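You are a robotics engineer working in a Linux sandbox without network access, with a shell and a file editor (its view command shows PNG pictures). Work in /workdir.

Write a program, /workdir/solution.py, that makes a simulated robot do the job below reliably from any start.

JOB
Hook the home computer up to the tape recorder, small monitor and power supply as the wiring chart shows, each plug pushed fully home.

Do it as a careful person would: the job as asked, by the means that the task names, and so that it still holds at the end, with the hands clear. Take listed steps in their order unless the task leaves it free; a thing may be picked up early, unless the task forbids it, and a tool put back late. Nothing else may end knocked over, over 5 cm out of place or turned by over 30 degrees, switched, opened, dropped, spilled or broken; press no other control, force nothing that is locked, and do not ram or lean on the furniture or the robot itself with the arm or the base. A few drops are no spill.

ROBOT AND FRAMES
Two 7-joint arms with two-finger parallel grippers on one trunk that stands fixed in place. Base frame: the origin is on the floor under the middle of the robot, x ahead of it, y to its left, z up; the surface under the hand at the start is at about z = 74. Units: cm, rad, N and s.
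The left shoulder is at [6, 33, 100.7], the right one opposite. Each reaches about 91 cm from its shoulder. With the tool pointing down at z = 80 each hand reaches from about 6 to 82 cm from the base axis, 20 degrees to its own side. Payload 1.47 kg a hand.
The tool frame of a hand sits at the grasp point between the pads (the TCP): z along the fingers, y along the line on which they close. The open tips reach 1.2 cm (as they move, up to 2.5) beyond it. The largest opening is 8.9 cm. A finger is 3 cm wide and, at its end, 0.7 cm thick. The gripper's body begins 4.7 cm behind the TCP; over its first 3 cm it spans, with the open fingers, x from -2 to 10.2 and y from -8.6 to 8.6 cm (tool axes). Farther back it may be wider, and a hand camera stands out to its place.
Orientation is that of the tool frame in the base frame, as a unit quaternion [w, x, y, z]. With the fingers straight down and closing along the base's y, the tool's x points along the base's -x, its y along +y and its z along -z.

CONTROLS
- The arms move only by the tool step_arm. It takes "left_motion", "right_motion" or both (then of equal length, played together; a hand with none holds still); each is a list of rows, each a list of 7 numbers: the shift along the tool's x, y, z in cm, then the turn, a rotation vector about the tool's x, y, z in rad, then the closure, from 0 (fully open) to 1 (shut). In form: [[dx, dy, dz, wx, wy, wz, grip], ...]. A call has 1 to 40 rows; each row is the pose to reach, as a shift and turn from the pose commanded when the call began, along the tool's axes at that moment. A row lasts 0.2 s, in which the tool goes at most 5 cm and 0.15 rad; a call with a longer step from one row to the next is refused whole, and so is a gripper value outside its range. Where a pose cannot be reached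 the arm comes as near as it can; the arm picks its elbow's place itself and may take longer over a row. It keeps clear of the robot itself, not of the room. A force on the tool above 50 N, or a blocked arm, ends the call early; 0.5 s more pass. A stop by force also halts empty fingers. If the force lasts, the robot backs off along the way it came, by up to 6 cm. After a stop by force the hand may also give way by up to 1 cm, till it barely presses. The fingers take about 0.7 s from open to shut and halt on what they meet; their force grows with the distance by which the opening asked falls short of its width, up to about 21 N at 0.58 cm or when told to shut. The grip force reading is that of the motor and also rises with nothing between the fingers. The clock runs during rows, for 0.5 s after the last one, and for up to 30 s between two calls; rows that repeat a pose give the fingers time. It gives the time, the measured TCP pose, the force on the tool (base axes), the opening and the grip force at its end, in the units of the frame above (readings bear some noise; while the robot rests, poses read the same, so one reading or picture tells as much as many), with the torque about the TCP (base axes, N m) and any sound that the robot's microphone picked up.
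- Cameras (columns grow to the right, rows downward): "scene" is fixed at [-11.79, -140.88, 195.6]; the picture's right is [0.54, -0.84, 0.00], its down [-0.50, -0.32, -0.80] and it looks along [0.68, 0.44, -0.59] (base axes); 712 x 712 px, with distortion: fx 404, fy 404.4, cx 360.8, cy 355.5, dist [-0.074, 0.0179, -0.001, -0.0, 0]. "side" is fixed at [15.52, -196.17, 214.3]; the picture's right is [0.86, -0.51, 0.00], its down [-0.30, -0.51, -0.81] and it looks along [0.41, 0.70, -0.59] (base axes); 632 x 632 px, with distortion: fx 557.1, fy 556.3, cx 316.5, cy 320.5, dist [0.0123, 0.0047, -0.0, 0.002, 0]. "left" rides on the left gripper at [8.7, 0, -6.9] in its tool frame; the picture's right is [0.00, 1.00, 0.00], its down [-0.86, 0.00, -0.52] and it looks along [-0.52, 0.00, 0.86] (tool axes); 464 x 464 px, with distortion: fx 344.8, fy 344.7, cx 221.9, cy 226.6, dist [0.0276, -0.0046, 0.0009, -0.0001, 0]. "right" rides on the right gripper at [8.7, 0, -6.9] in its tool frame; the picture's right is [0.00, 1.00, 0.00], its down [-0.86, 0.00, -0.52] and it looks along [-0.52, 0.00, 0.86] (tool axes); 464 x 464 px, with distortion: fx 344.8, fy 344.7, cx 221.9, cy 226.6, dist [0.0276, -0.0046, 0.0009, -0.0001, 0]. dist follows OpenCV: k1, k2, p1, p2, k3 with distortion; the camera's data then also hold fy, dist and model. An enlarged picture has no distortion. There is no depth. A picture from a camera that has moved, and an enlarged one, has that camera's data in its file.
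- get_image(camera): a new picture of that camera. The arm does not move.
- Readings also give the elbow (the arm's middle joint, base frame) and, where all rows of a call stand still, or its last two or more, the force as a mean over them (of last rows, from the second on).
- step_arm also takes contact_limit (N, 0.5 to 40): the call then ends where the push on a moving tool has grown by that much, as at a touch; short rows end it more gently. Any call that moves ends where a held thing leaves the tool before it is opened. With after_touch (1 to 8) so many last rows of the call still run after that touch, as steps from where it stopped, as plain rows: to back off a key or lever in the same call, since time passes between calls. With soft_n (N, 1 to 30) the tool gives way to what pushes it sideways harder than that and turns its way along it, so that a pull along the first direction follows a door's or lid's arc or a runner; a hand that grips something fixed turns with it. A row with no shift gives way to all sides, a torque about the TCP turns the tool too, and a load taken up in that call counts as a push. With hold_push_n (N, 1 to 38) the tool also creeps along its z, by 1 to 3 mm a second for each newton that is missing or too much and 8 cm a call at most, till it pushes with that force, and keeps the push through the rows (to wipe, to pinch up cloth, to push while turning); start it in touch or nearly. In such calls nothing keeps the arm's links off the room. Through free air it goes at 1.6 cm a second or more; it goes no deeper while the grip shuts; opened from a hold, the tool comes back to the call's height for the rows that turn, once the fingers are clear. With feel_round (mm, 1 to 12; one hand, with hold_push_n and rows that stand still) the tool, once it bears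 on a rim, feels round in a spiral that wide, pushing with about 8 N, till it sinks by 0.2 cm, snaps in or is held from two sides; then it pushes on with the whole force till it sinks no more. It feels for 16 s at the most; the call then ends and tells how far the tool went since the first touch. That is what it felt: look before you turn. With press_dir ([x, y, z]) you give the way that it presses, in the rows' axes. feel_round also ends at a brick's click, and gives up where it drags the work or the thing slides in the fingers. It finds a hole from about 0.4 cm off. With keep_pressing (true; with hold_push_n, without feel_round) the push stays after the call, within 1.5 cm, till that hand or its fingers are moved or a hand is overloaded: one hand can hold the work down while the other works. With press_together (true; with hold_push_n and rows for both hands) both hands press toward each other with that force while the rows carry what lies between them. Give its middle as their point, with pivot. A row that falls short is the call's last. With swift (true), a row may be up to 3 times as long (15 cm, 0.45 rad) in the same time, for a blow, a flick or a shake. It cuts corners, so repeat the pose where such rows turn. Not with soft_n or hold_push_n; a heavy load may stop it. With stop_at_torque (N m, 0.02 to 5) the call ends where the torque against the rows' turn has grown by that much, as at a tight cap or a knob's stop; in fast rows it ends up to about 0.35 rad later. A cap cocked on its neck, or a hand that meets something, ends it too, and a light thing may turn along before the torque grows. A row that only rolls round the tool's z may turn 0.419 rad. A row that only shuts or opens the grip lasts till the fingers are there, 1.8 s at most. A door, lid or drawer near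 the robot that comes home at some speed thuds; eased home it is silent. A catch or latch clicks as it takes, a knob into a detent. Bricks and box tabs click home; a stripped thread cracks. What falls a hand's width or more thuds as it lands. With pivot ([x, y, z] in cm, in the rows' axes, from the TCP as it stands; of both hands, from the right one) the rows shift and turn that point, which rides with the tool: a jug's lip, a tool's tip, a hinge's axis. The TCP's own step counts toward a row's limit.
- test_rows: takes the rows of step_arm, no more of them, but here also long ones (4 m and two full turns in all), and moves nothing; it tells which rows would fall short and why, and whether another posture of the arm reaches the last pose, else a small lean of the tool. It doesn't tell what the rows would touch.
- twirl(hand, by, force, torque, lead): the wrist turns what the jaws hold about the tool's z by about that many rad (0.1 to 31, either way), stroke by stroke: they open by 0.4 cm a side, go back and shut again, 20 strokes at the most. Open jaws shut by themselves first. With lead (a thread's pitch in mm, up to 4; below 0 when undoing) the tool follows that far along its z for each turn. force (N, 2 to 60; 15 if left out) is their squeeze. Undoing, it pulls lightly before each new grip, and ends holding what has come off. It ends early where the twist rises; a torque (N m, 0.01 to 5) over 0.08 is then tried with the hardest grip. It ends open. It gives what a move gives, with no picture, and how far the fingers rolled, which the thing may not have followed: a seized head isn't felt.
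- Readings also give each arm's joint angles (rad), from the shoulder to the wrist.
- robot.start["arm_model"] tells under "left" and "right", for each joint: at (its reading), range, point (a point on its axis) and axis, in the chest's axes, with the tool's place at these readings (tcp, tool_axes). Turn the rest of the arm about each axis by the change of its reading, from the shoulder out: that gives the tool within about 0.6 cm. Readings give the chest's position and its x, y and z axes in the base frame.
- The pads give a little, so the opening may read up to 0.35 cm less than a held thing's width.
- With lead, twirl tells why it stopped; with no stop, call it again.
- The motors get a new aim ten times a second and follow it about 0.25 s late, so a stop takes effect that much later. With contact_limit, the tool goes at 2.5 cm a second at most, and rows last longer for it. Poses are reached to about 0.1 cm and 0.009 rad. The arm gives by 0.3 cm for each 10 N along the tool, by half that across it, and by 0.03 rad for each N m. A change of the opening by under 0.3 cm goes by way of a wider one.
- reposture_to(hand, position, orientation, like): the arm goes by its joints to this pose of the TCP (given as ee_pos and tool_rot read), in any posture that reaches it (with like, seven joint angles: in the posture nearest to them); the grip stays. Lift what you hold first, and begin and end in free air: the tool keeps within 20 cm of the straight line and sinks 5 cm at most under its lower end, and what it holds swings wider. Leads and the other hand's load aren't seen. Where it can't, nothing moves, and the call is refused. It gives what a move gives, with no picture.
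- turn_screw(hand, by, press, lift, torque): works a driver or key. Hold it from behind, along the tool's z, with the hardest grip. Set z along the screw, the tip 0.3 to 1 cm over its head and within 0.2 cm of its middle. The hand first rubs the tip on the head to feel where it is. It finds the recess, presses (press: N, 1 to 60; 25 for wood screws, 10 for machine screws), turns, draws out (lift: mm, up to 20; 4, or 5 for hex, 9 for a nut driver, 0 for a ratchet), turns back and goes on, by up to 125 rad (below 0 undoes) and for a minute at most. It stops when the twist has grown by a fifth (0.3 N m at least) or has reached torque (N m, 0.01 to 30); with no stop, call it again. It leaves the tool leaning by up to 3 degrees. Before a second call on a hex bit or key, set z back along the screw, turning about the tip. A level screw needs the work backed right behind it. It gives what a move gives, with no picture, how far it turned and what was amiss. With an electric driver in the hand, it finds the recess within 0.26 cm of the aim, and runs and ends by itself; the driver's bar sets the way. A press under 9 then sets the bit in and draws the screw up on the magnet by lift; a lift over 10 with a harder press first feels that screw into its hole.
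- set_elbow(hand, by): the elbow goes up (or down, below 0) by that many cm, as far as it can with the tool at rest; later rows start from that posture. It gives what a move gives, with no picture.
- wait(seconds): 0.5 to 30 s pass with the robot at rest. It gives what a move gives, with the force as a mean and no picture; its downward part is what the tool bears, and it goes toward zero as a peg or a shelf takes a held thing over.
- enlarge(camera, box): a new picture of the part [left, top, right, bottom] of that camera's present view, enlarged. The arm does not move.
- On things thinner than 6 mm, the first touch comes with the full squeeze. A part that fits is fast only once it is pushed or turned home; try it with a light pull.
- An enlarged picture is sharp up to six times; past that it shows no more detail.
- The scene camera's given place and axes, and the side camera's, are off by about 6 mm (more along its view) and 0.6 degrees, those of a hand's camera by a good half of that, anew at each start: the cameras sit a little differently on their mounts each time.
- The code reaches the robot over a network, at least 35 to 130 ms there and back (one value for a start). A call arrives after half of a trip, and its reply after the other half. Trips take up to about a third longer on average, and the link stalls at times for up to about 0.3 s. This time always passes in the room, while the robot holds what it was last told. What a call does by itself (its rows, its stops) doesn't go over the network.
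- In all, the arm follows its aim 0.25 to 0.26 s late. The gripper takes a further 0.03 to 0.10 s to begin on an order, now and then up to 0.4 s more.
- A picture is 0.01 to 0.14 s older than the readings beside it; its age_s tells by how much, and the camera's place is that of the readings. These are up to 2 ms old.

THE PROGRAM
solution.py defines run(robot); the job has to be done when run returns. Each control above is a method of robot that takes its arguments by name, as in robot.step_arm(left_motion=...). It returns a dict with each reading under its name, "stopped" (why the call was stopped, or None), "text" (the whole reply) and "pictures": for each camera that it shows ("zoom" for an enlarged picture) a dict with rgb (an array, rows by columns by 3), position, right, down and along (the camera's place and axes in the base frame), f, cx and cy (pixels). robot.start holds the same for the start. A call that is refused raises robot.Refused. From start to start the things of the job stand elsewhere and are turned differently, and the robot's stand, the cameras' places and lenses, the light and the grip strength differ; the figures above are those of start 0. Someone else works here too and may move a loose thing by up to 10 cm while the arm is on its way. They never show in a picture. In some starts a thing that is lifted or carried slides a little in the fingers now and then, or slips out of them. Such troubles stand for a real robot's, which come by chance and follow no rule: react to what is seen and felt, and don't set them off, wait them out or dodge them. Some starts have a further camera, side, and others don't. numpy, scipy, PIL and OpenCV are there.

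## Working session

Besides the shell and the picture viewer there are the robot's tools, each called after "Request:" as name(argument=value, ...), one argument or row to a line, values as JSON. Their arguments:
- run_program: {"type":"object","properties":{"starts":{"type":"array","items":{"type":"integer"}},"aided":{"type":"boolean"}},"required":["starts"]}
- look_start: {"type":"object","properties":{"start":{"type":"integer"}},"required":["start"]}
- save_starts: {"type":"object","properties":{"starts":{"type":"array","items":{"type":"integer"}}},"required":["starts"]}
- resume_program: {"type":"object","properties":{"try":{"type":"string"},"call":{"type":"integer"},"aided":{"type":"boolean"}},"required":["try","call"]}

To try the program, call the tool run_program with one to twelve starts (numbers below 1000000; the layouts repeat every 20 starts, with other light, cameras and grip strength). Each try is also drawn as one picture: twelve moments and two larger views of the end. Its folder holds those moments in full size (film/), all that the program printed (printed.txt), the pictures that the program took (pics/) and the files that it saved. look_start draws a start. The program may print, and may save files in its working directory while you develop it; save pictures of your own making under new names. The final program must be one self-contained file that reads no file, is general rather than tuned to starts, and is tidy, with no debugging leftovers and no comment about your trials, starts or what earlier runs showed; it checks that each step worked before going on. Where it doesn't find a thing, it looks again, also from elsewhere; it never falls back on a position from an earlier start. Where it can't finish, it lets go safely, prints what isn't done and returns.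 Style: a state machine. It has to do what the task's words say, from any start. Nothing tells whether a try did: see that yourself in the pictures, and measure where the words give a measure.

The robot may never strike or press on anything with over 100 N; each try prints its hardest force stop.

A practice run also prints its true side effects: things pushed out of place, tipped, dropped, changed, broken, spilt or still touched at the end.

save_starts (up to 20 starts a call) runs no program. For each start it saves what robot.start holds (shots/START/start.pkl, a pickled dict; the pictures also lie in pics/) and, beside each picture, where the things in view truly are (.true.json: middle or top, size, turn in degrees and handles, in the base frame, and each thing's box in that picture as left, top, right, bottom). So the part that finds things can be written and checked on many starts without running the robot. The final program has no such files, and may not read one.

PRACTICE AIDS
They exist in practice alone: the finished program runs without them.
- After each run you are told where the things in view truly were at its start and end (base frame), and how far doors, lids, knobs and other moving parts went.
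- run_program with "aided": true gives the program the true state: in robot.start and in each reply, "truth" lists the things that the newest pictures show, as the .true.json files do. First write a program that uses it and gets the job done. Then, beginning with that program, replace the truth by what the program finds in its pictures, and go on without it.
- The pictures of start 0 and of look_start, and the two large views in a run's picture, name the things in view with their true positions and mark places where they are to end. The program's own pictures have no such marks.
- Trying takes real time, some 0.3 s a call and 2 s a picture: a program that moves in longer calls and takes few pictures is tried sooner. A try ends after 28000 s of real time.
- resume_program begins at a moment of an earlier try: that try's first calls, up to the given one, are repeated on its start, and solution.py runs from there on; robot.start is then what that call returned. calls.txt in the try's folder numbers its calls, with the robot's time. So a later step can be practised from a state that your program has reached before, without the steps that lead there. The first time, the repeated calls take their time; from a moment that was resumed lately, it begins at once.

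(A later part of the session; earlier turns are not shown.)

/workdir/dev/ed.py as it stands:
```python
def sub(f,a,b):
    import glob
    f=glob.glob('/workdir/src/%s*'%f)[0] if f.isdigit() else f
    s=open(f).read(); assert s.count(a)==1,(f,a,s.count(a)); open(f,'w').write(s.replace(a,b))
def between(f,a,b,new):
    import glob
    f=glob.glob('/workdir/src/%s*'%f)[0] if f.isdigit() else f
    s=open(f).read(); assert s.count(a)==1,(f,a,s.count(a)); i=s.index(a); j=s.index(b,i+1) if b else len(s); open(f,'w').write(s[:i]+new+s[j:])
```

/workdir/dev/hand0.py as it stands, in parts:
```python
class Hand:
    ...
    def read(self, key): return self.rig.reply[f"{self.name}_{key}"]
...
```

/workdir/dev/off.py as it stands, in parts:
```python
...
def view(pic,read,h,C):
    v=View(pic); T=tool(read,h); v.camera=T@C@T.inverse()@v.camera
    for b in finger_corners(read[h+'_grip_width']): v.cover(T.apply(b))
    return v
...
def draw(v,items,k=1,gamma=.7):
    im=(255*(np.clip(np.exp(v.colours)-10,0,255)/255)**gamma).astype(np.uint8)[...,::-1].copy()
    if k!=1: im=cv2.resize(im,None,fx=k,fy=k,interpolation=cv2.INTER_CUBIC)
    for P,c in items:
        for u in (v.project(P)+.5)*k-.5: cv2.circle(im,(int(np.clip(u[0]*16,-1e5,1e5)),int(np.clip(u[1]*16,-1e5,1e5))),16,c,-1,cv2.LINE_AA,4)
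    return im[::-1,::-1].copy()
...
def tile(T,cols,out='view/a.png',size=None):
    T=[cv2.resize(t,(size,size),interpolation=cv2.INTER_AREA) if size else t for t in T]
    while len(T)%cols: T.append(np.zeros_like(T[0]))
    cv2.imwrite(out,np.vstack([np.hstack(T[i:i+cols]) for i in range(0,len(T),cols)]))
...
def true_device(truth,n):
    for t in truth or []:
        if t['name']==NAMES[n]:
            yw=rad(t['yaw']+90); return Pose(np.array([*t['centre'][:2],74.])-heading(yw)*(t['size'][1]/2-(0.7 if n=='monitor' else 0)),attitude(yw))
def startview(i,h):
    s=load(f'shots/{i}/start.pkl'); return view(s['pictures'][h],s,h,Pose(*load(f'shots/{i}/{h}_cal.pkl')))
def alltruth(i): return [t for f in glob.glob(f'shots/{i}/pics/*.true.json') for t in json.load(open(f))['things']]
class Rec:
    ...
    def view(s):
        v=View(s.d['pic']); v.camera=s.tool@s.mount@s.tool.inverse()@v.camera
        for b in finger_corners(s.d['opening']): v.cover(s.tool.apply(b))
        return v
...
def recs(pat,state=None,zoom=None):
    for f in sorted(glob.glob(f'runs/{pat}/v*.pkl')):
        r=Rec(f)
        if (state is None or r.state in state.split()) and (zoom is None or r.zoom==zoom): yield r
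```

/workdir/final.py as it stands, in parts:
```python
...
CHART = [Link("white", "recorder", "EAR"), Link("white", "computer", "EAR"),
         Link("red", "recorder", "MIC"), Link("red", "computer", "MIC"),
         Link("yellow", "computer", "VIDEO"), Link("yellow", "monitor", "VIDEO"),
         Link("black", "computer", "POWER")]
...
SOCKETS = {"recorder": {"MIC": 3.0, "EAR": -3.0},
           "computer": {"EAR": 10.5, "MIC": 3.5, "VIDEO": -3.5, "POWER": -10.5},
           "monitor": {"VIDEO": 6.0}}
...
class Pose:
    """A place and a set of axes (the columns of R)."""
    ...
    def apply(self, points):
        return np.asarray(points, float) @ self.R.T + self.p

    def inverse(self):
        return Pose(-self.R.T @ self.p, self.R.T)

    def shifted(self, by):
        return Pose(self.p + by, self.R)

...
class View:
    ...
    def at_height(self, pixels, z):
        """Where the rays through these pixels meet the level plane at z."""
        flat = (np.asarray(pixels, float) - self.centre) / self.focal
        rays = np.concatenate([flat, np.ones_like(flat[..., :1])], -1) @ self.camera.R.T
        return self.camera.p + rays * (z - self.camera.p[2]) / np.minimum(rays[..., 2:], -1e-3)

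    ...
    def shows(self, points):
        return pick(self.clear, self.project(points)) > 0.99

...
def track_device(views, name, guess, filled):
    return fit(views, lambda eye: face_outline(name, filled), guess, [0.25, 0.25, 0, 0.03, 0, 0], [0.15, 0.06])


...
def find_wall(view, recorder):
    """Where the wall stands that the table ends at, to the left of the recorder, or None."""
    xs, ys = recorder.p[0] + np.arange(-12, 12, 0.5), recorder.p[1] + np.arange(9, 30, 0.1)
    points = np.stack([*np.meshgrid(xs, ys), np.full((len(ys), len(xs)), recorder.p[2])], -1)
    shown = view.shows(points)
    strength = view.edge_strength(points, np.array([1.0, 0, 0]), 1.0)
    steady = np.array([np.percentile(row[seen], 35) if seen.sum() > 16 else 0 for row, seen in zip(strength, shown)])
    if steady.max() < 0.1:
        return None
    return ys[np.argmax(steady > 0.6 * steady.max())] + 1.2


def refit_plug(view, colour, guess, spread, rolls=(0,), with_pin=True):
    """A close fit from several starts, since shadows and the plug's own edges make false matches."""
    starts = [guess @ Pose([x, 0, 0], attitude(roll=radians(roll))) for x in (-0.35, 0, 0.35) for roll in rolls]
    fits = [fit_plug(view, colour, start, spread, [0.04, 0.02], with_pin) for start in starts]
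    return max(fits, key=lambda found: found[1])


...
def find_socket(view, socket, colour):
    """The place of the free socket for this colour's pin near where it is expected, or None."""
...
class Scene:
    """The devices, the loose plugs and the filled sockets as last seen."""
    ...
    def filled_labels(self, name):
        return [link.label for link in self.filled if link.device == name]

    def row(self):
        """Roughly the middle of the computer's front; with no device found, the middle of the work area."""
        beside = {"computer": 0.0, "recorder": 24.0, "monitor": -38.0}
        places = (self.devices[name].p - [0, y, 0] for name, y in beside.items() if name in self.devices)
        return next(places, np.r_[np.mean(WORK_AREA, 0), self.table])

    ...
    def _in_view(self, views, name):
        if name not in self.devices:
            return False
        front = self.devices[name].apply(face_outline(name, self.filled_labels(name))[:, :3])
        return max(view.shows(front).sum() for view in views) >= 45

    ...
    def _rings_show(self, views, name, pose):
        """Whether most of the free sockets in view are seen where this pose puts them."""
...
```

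```bash
cd /workdir && export OMP_NUM_THREADS=1 OPENBLAS_NUM_THREADS=1 && cat > dev/b2.py <<'E'
exec(open('dev/off.py').read())
T=[]
for r in recs('01*','survey first_look',False):
    D=true_device(r.truth,'recorder')
    if D is None or r.hand!='left': continue
    v=r.view(); w=find_wall(v,D)
    print(r.f[-12:-4],w and round(w,1),end=' | ')
    if r.f[-12:-9]=='104' and len(T)<3: T.append(draw(v,[(np.array([[x,y,74] for x in D.p[0]+np.arange(-12,12,.5) for y in (43.65,49.2)]),(0,255,0))]))
for i in range(20):
    D=true_device(alltruth(i),'recorder')
    if D is not None: w=find_wall(startview(i,'left'),D); print(i,w and round(w,1),end=' | ')
tile(T,3)
E
python3 dev/b2.py
```

```text
100/v004 50.6 | 102/v000 50.1 | 102/v004 50.2 | 102/v036 50.5 | 103/v000 50.1 | 103/v004 50.4 | 104/v000 45.5 | 104/v004 44.9 | 104/v032 50.5 | 104/v041 50.3 | 104/v050 50.5 | 104/v059 50.5 | 107/v000 50.1 | 107/v004 49.6 | 107/v047 49.7 | 107/v056 50.1 | 107/v065 50.9 | 107/v074 50.1 | 108/v000 50.1 | 108/v004 50.2 | 108/v013 50.2 | 108/v039 50.2 | 108/v048 50.5 | 108/v057 50.2 | 108/v066 51.0 | 108/v075 50.6 | 112/v000 49.7 | 112/v004 50.3 | 112/v013 50.0 | 112/v034 50.0 | 112/v043 50.1 | 112/v052 50.7 | 112/v061 50.1 | 115/v000 60.1 | 115/v004 60.4 | 115/v013 60.4 | 1 50.1 | 2 50.0 | 3 50.0 | 4 50.2 | 5 50.2 | 6 50.7 | 7 50.1 | 8 50.2 | 12 50.2 | 13 55.1 | 14 50.0 | 15 59.8 | 16 55.0 | 17 54.9 | 18 49.9 | 19 50.3 | 
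```

View /workdir/view/a.png

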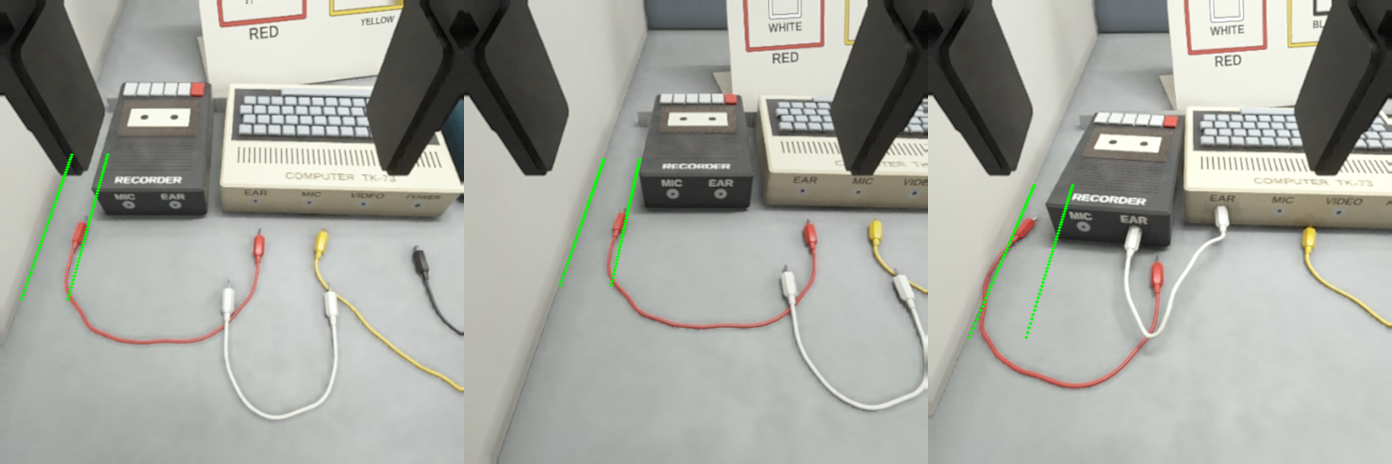

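```bash
cd /workdir && export OMP_NUM_THREADS=1 OPENBLAS_NUM_THREADS=1 && python3 - <<'E'
exec(open('dev/ed.py').read())
sub('50','np.arange(-12, 12, 0.5), recorder.p[1]','np.arange(-18, 24, 0.5), recorder.p[1]')
sub('50','np.percentile(row[seen], 35) if seen.sum() > 16','np.percentile(row[seen], 25) if seen.sum() > 30')
E
python3 dev/b2.py; echo; cat > dev/b3.py <<'E'
exec(open('dev/off.py').read())
for r in recs('01*','verify final_check aim',True):
    if r.link is None: continue
    v=r.view()
    if v.focal<900: continue
    c=v.at_height(v.centre*0+232,77)
    cands=[(l,r.devices[l.device]@Pose([0,SOCKETS[l.device][l.label],3],np.eye(3))) for l in CHART if l.device in r.devices]
    l,S=min(cands,key=lambda a:norm(a[1].p-c))
    if r.state=='aim': continue
    pose,m=refit_plug(v,l.colour,S.shifted(-0.3*S.R[:,0]),[0.15,0.12,0,0.02,0,0.1],(-20,0,20),with_pin=False)
    print(r.f[-12:-4],r.state[:3],l.colour[:3],l.device[:3],'%.2f'%m,S.inverse().apply(pose.p)[:2],'sock' if find_socket(v,S,l.colour) is not None else '',end=' | ')
E
python3 dev/b3.py
```

```text
100/v004 50.6 | 102/v000 50.1 | 102/v004 50.5 | 102/v036 50.5 | 103/v000 50.2 | 103/v004 50.4 | 104/v000 50.2 | 104/v004 50.6 | 104/v032 50.5 | 104/v041 50.6 | 104/v050 50.5 | 104/v059 50.6 | 107/v000 50.1 | 107/v004 49.6 | 107/v047 49.7 | 107/v056 50.1 | 107/v065 51.0 | 107/v074 50.5 | 108/v000 50.1 | 108/v004 50.5 | 108/v013 50.5 | 108/v039 50.5 | 108/v048 50.5 | 108/v057 50.2 | 108/v066 49.6 | 108/v075 50.6 | 112/v000 49.7 | 112/v004 50.3 | 112/v013 50.1 | 112/v034 50.4 | 112/v043 50.2 | 112/v052 50.8 | 112/v061 50.4 | 115/v000 60.3 | 115/v004 60.7 | 115/v013 60.4 | 1 50.1 | 2 50.1 | 3 50.0 | 4 50.2 | 5 50.2 | 6 50.4 | 7 50.2 | 8 50.2 | 12 50.2 | 13 55.1 | 14 50.0 | 15 59.9 | 16 55.0 | 17 55.1 | 18 50.0 | 19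 50.3 | 
100/v023 ver whi rec 0.44 [ 0.13 -0.03]  | 100/v031 ver whi com 0.43 [-0.11  0.08]  | 100/v038 ver red rec 0.48 [-0.04  0.1 ]  | 100/v055 ver red com 0.49 [-0.22  0.04]  | 100/v068 ver yel com 0.53 [-0.21  0.08]  | 100/v075 ver yel mon 0.51 [-0.33  0.14]  | 100/v082 ver bla com 0.43 [-0.25  0.04]  | 100/v086 fin red com 0.51 [-0.26  0.09]  | 100/v087 fin red com 0.50 [-0.24  0.05]  | 100/v088 fin whi com 0.50 [-0.17  0.02]  | 100/v089 fin red rec 0.58 [-0.17  0.21]  | 100/v090 fin whi rec 0.56 [-0.27  0.19]  | 100/v094 fin yel mon 0.55 [-0.03  0.09]  | 100/v095 fin bla com 0.51 [-0.32  0.18]  | 102/v017 ver whi rec 0.44 [-0.06 -0.03]  | 102/v024 ver whi com 0.44 [-0.15  0.05]  | 102/v032 ver red rec 0.48 [-0.02 -0.15]  | 102/v043 ver red com 0.45 [-0.1   0.09]  | 102/v050 ver yel com 0.43 [-0.11  0.08]  | 102/v067 ver yel mon 0.48 [-0.25  0.17]  | 102/v075 ver bla com 0.40 [-0.12  0.03]  | 102/v079 fin whi com 0.52 [-0.26 -0.05]  | 102/v080 fin whi rec 0.54 [-0.06  0.04]  | 102/v081 fin red rec 0.57 [-0.03  0.08]  | 102/v082 fin red com 0.55 [-0.18 -0.13]  | 102/v086 fin bla com 0.46 [-0.18  0.16]  | 102/v087 fin yel com 0.53 [-0.12  0.23]  | 102/v088 fin yel mon 0.48 [-0.2   0.27]  | 103/v017 ver whi rec 0.46 [-0.01  0.01]  | 103/v025 ver whi com 0.43 [-0.1   0.06]  | 103/v038 ver red rec 0.50 [-0.03  0.05]  | 103/v046 ver red com 0.46 [-0.14  0.05]  | 103/v059 ver yel com 0.53 [-0.59  0.11]  | 103/v061 ver yel com 0.51 [-0.39  0.12]  | 104/v017 ver whi rec 0.46 [-0.03 -0.03]  | 104/v025 ver whi com 0.43 [-0.19  0.12]  | 107/v017 ver whi rec 0.44 [ 0.31 -0.02]  | 107/v029 ver whi com 0.45 [-0.13  0.05]  | 107/v036 ver red rec 0.45 [-0.01  0.12]  | 107/v043 ver red com 0.41 [-0.13  0.02] sock | 107/v087 ver yel com 0.45 [-0.1   0.02]  | 107/v094 ver yel mon 0.48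 [-0.19  0.16]  | 108/v036 ver whi rec 0.47 [-0.12 -0.03]  | 108/v088 ver red rec 0.49 [-0.    0.09]  | 108/v095 ver red com 0.45 [-0.19  0.03] sock | 115/v023 ver whi rec 0.44 [-0.08 -0.04]  | 115/v031 ver whi com 0.42 [-0.12  0.08]  | 115/v038 ver red rec 0.48 [0.23 0.18]  | 115/v045 ver red com 0.43 [-0.11  0.02]  | 115/v052 ver yel com 0.46 [-0.15  0.11]  | 115/v059 ver yel mon 0.48 [-0.36  0.1 ]  | 115/v078 ver bla com 0.44 [-0.17 -0.03]  | 115/v082 fin whi com 0.52 [-0.14  0.05]  | 115/v083 fin red rec 0.60 [0.1  0.36]  | 115/v084 fin whi rec 0.57 [-0.11  0.35]  | 115/v085 fin red com 0.54 [-0.23  0.07]  | 115/v086 fin red com 0.54 [-0.24  0.07]  | 115/v090 fin yel mon 0.59 [ 0.05 -0.11]  | 115/v091 fin bla com 0.49 [-0.19 -0.09]  | 
```

```bash
cd /workdir && export OMP_NUM_THREADS=1 OPENBLAS_NUM_THREADS=1 && cat > dev/b4.py <<'E'
exec(open('dev/off.py').read())
M={'aim':[], 'survey':[]}
for k,r in enumerate(recs('01*','aim survey',True)):
    v=r.view()
    if r.state=='aim': ls=[r.link]
    elif k%3==0: ls=[l for l in CHART if l.device in r.devices and l not in r.filled]
    else: continue
    for l in ls:
        S=r.devices[l.device]@Pose([0,SOCKETS[l.device][l.label],3],np.eye(3))
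        if not v.shows(S.apply([[0,0,0],[-3,0,0]])).all() and r.state!='aim': continue
        pose,m=refit_plug(v,l.colour,S.shifted(-0.3*S.R[:,0]),[0.15,0.12,0,0.02,0,0.1],(-20,0,20),with_pin=False)
        M[r.state].append(m)
        if m>.27: print(r.f[-12:-4],r.state,l,'%.2f'%m)
for k in M: print(k,len(M[k]),np.percentile(M[k],[10,50,90,100]))
E
python3 dev/b4.py
```

```text
108/v076 survey Link(colour='white', device='computer', label='EAR') 0.51
112/v032 survey Link(colour='white', device='recorder', label='EAR') 0.48
112/v041 survey Link(colour='white', device='recorder', label='EAR') 0.47
112/v050 survey Link(colour='white', device='recorder', label='EAR') 0.53
aim 48 [0.18 0.2  0.24 0.26]
survey 63 [0.08 0.1  0.21 0.53]
```

```bash
cd /workdir && export OMP_NUM_THREADS=1 OPENBLAS_NUM_THREADS=1 && python3 - <<'E'
import glob,re
for d in sorted(glob.glob('runs/010*')):
    L=open(d+'/printed.txt').read().split('\n')
    for i,l in enumerate(L):
        if l.startswith('AIM'):
            blk=L[i+1:i+6]; r=[b for b in blk if 'refit' in b]; h=[b for b in blk if b.startswith('   held')]
            if r and h: print(d[-3:],l.split()[1][:9],'S' if any('SLID' in b for b in blk) else ' ',re.sub(r' +',' ',r[0].split(' m ')[1]),'| held',re.sub(r' +',' ',h[0].split('(')[1]))
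E
```

```text
100 white/rec S 0.48 shift [-0.24 -0.02 0. ] pitch -2.0 roll -1 | held err [-0. -0. 0.09] 0.1 tp -2)
100 white/rec   0.50 shift [-0.02 0.03 0. ] pitch -0.3 roll -0 | held err [-0.09 0.03 -0. ] 0.2)
100 white/com   0.49 shift [-0.04 -0.02 0. ] pitch -0.7 roll -0 | held err [0.01 0.02 0.04] 0.7 tp -1)
100 red/recor   0.51 shift [-0. 0.02 0. ] pitch 0.1 roll -2 | held err [-0.08 -0.04 0.05] 0.4 tp -1)
100 red/compu S 0.51 shift [0.13 0.01 0. ] pitch 2.4 roll 1 | held err [-0.07 0.03 -0.01] -0.1 tp 2)
100 red/compu   0.50 shift [ 0.08 -0.12 0. ] pitch 2.4 roll 18 | held err [-0.01 0.14 -0.02] 0.9 tp 2)
100 yellow/co S 0.50 shift [0.22 0.08 0. ] pitch 1.2 roll -1 | held err [-0.18 -0.06 0.02] -1.1 tp 2)
100 yellow/co   0.48 shift [0.09 0.08 0. ] pitch 0.6 roll 1 | held err [ 0.01 -0.08 0.03] -1.0 tp 1)
100 yellow/mo   0.49 shift [ 0.04 0.08 -0. ] pitch 0.7 roll 0 | held err [-0.03 -0.07 0.01] -0.6 tp 1)
100 black/com   0.45 shift [0.27 0.11 0. ] pitch 2.1 roll -1 | held err [-0.18 -0.12 0.04] -1.1 tp 2)
102 white/rec   0.56 shift [-0.02 0.02 0. ] pitch -0.3 roll -1 | held err [ 0.02 -0.01 0.04] 0.1 tp -1)
102 white/com   0.51 shift [-0.04 -0. -0. ] pitch -0.2 roll 4 | held err [ 0.12 0.06 -0.01] 0.0 tp -1)
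102 red/recor   0.52 shift [-0.03 -0.01 0. ] pitch -0.5 roll 0 | held err [0.03 0.03 0.05] -0.1 tp -1)
102 red/compu   0.47 shift [-0.03 -0. 0. ] pitch -0.4 roll 1 | held err [0.08 0.07 0.08] -0.7 tp -1)
102 yellow/co   0.44 shift [-0.09 0.01 0. ] pitch -0.7 roll 0 | held err [ 0.01 -0.03 0.09] -0.2 tp -1)
102 yellow/mo S 0.46 shift [0.16 0.06 0. ] pitch 1.5 roll 1 | held err [-0.14 0.01 -0.04] 0.2 tp 1)
102 yellow/mo   0.45 shift [ 0.13 -0.05 0. ] pitch 0.9 roll 2 | held err [-0.18 0.01 -0.03] -0.1 tp 1)
102 black/com   0.42 shift [-0.08 -0.04 0. ] pitch -1.2 roll -3 | held err [-0.03 0.05 0. ] 0.5 tp 1)
103 white/rec   0.52 shift [ 0.02 -0.02 0. ] pitch 0.2 roll 0 | held err [-0.01 -0.01 -0.01] 0.1)
103 white/com   0.49 shift [-0.01 0.02 0. ] pitch -0.4 roll 1 | held err [-0.03 -0.05 0.06] 0.1 tp -1)
103 red/recor S 0.52 shift [ 0.24 -0.01 0. ] pitch 2.2 roll 15 | held err [ 0. 0.03 -0.11] 0.3 tp 2)
103 red/recor   0.50 shift [ 0.02 -0.02 0. ] pitch -0.1 roll -12 | held err [-0.01 0.04 0.04] 0.1 tp -1)
103 red/compu   0.46 shift [0.06 0.01 0. ] pitch 0.3 roll 4 | held err [-0.04 -0.04 -0.02] -0.4)
103 yellow/co S 0.37 shift [-0.33 -0.15 0. ] pitch 1.8 roll 24 | held err [ 0.01 -0.04 0.17] -2.2 tp 3)
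103 yellow/co   0.45 shift [ 0.17 -0.04 0. ] pitch 1.6 roll 1 | held err [-0.03 -0.03 0.01] 0.6)
104 white/rec   0.51 shift [-0.01 -0. 0. ] pitch 0.1 roll 15 | held err [0.05 0.08 0.04] -0.2)
104 white/com   0.51 shift [-0.04 -0.03 0. ] pitch -0.4 roll 8 | held err [0.03 0.01 0.05] 0.7)
107 white/rec   0.53 shift [0.03 0.03 0. ] pitch -0.2 roll -0 | held err [-0.04 0.02 0.04] -0.2)
107 white/com   0.44 shift [-0.11 -0.01 0. ] pitch -1.2 roll 12 | held err [-0.09 0.05 0.05] 0.3 tp -1)
107 red/recor   0.48 shift [0.02 0.03 0. ] pitch 0.5 roll -0 | held err [-0.05 0. 0.05] 0.2)
107 red/compu   0.41 shift [ 0.09 0.01 -0. ] pitch 0.2 roll -0 | held err [-0.07 -0.01 -0.01] -0.4)
107 yellow/co   0.47 shift [-0.01 -0.04 -0. ] pitch -0.1 roll 0 | held err [-0.05 0.02 -0.04] -0.4)
107 yellow/mo   0.46 shift [ 0.08 -0.06 0. ] pitch 0.7 roll -1 | held err [-0.09 0.03 0.01] 0.4)
108 white/rec   0.52 shift [-0.12 0.01 -0. ] pitch -1.6 roll 14 | held err [0.04 0.04 0.15] -0.6 tp -2)
108 white/rec   0.56 shift [-0.01 -0.02 0. ] pitch -0.3 roll -1 | held err [ 0.05 -0.05 0.08] -0.4 tp -1)
108 white/com   0.51 shift [-0.04 -0.06 0. ] pitch -0.3 roll -1 | held err [-0.02 0.11 0.01] -0.6 tp -1)
108 red/recor   0.53 shift [-0.05 -0. 0. ] pitch -0.0 roll -0 | held err [ 0.03 -0.02 0.09] 0.3 tp -1)
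108 red/compu   0.48 shift [-0.09 0. 0. ] pitch -1.0 roll -11 | held err [0.01 0.02 0.14] -0.0 tp -1)
112 white/rec   0.55 shift [ 0.01 -0.03 0. ] pitch -0.2 roll 0 | held err [0. 0.08 0.02] -0.2 tp -1)
115 white/rec   0.52 shift [0.01 0. 0. ] pitch 0.4 roll 1 | held err [ 0.01 -0.01 -0.05] -0.7)
115 white/com   0.47 shift [0.03 0.01 0. ] pitch -0.3 roll -2 | held err [-0.08 0.05 0. ] 0.1 tp -1)
115 red/recor   0.51 shift [0.02 0. 0. ] pitch -0.3 roll -0 | held err [-0. -0. -0.02] 0.4)
115 red/compu   0.45 shift [0.05 0.01 0. ] pitch 0.2 roll -2 | held err [-0.05 -0.05 -0.06] -0.1)
115 yellow/co   0.45 shift [-0.05 0.04 0. ] pitch -2.0 roll 1 | held err [-0.01 0.02 0.13] 0.5 tp -2)
115 yellow/mo   0.48 shift [-0.04 -0.01 0. ] pitch -0.3 roll 1 | held err [-0.04 0.08 0.04] 0.6)
115 black/com   0.46 shift [ 0.1 -0.06 0. ] pitch -0.6 roll 14 | held err [-0.02 0.1 0.04] 1.8)
115 black/com   0.33 shift [ 0.06 -0.07 -0. ] pitch -1.3 roll 4 | held err [-0.17 0.11 0.1 ] -0.4 tp -2)
115 black/com   0.34 shift [ 0.01 -0.02 0. ] pitch -0.3 roll -2 | held err [ 0.1 0.04 -0.01] -0.0)
```

```bash
cd /workdir && export OMP_NUM_THREADS=1 OPENBLAS_NUM_THREADS=1 && cat > dev/b5.py <<'E'
exec(open('dev/off.py').read())
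from collections import defaultdict
M=defaultdict(list)
for r in recs(sys.argv[1],'approach carry verify',False):
    v=r.view(); sc=Scene(74.); sc.devices=dict(r.devices); sc.filled=set(r.filled); n=r.link.device
    if not sc._in_view([v],n): M[r.state+' out'].append(0); continue
    pose,m=track_device([v],n,sc.devices[n],sc.filled_labels(n)); ok=sc._rings_show([v],n,pose)
    M[r.state+' '+n].append(m)
    if m<.3 or not ok: print(r.f[-12:-4],r.state,n,'%.2f'%m,ok)
for k in sorted(M): print(k,len(M[k]),np.percentile(M[k],[0,10,50,100]))
E
python3 dev/b5.py '01*'
```

```text
107/v086 verify computer 0.46 False
108/v094 verify computer 0.47 False
108/v096 verify computer 0.41 False
112/v020 approach recorder 0.34 False
112/v028 approach recorder 0.42 False
approach computer 29 [0.43 0.46 0.53 0.63]
approach monitor 8 [0.47 0.48 0.53 0.59]
approach out 23 [0. 0. 0. 0.]
approach recorder 12 [0.34 0.43 0.55 0.62]
carry computer 17 [0.45 0.46 0.48 0.54]
carry monitor 5 [0.38 0.39 0.43 0.44]
carry out 27 [0. 0. 0. 0.]
verify computer 23 [0.41 0.47 0.52 0.6 ]
verify monitor 4 [0.47 0.48 0.51 0.52]
verify recorder 13 [0.35 0.41 0.46 0.55]
```

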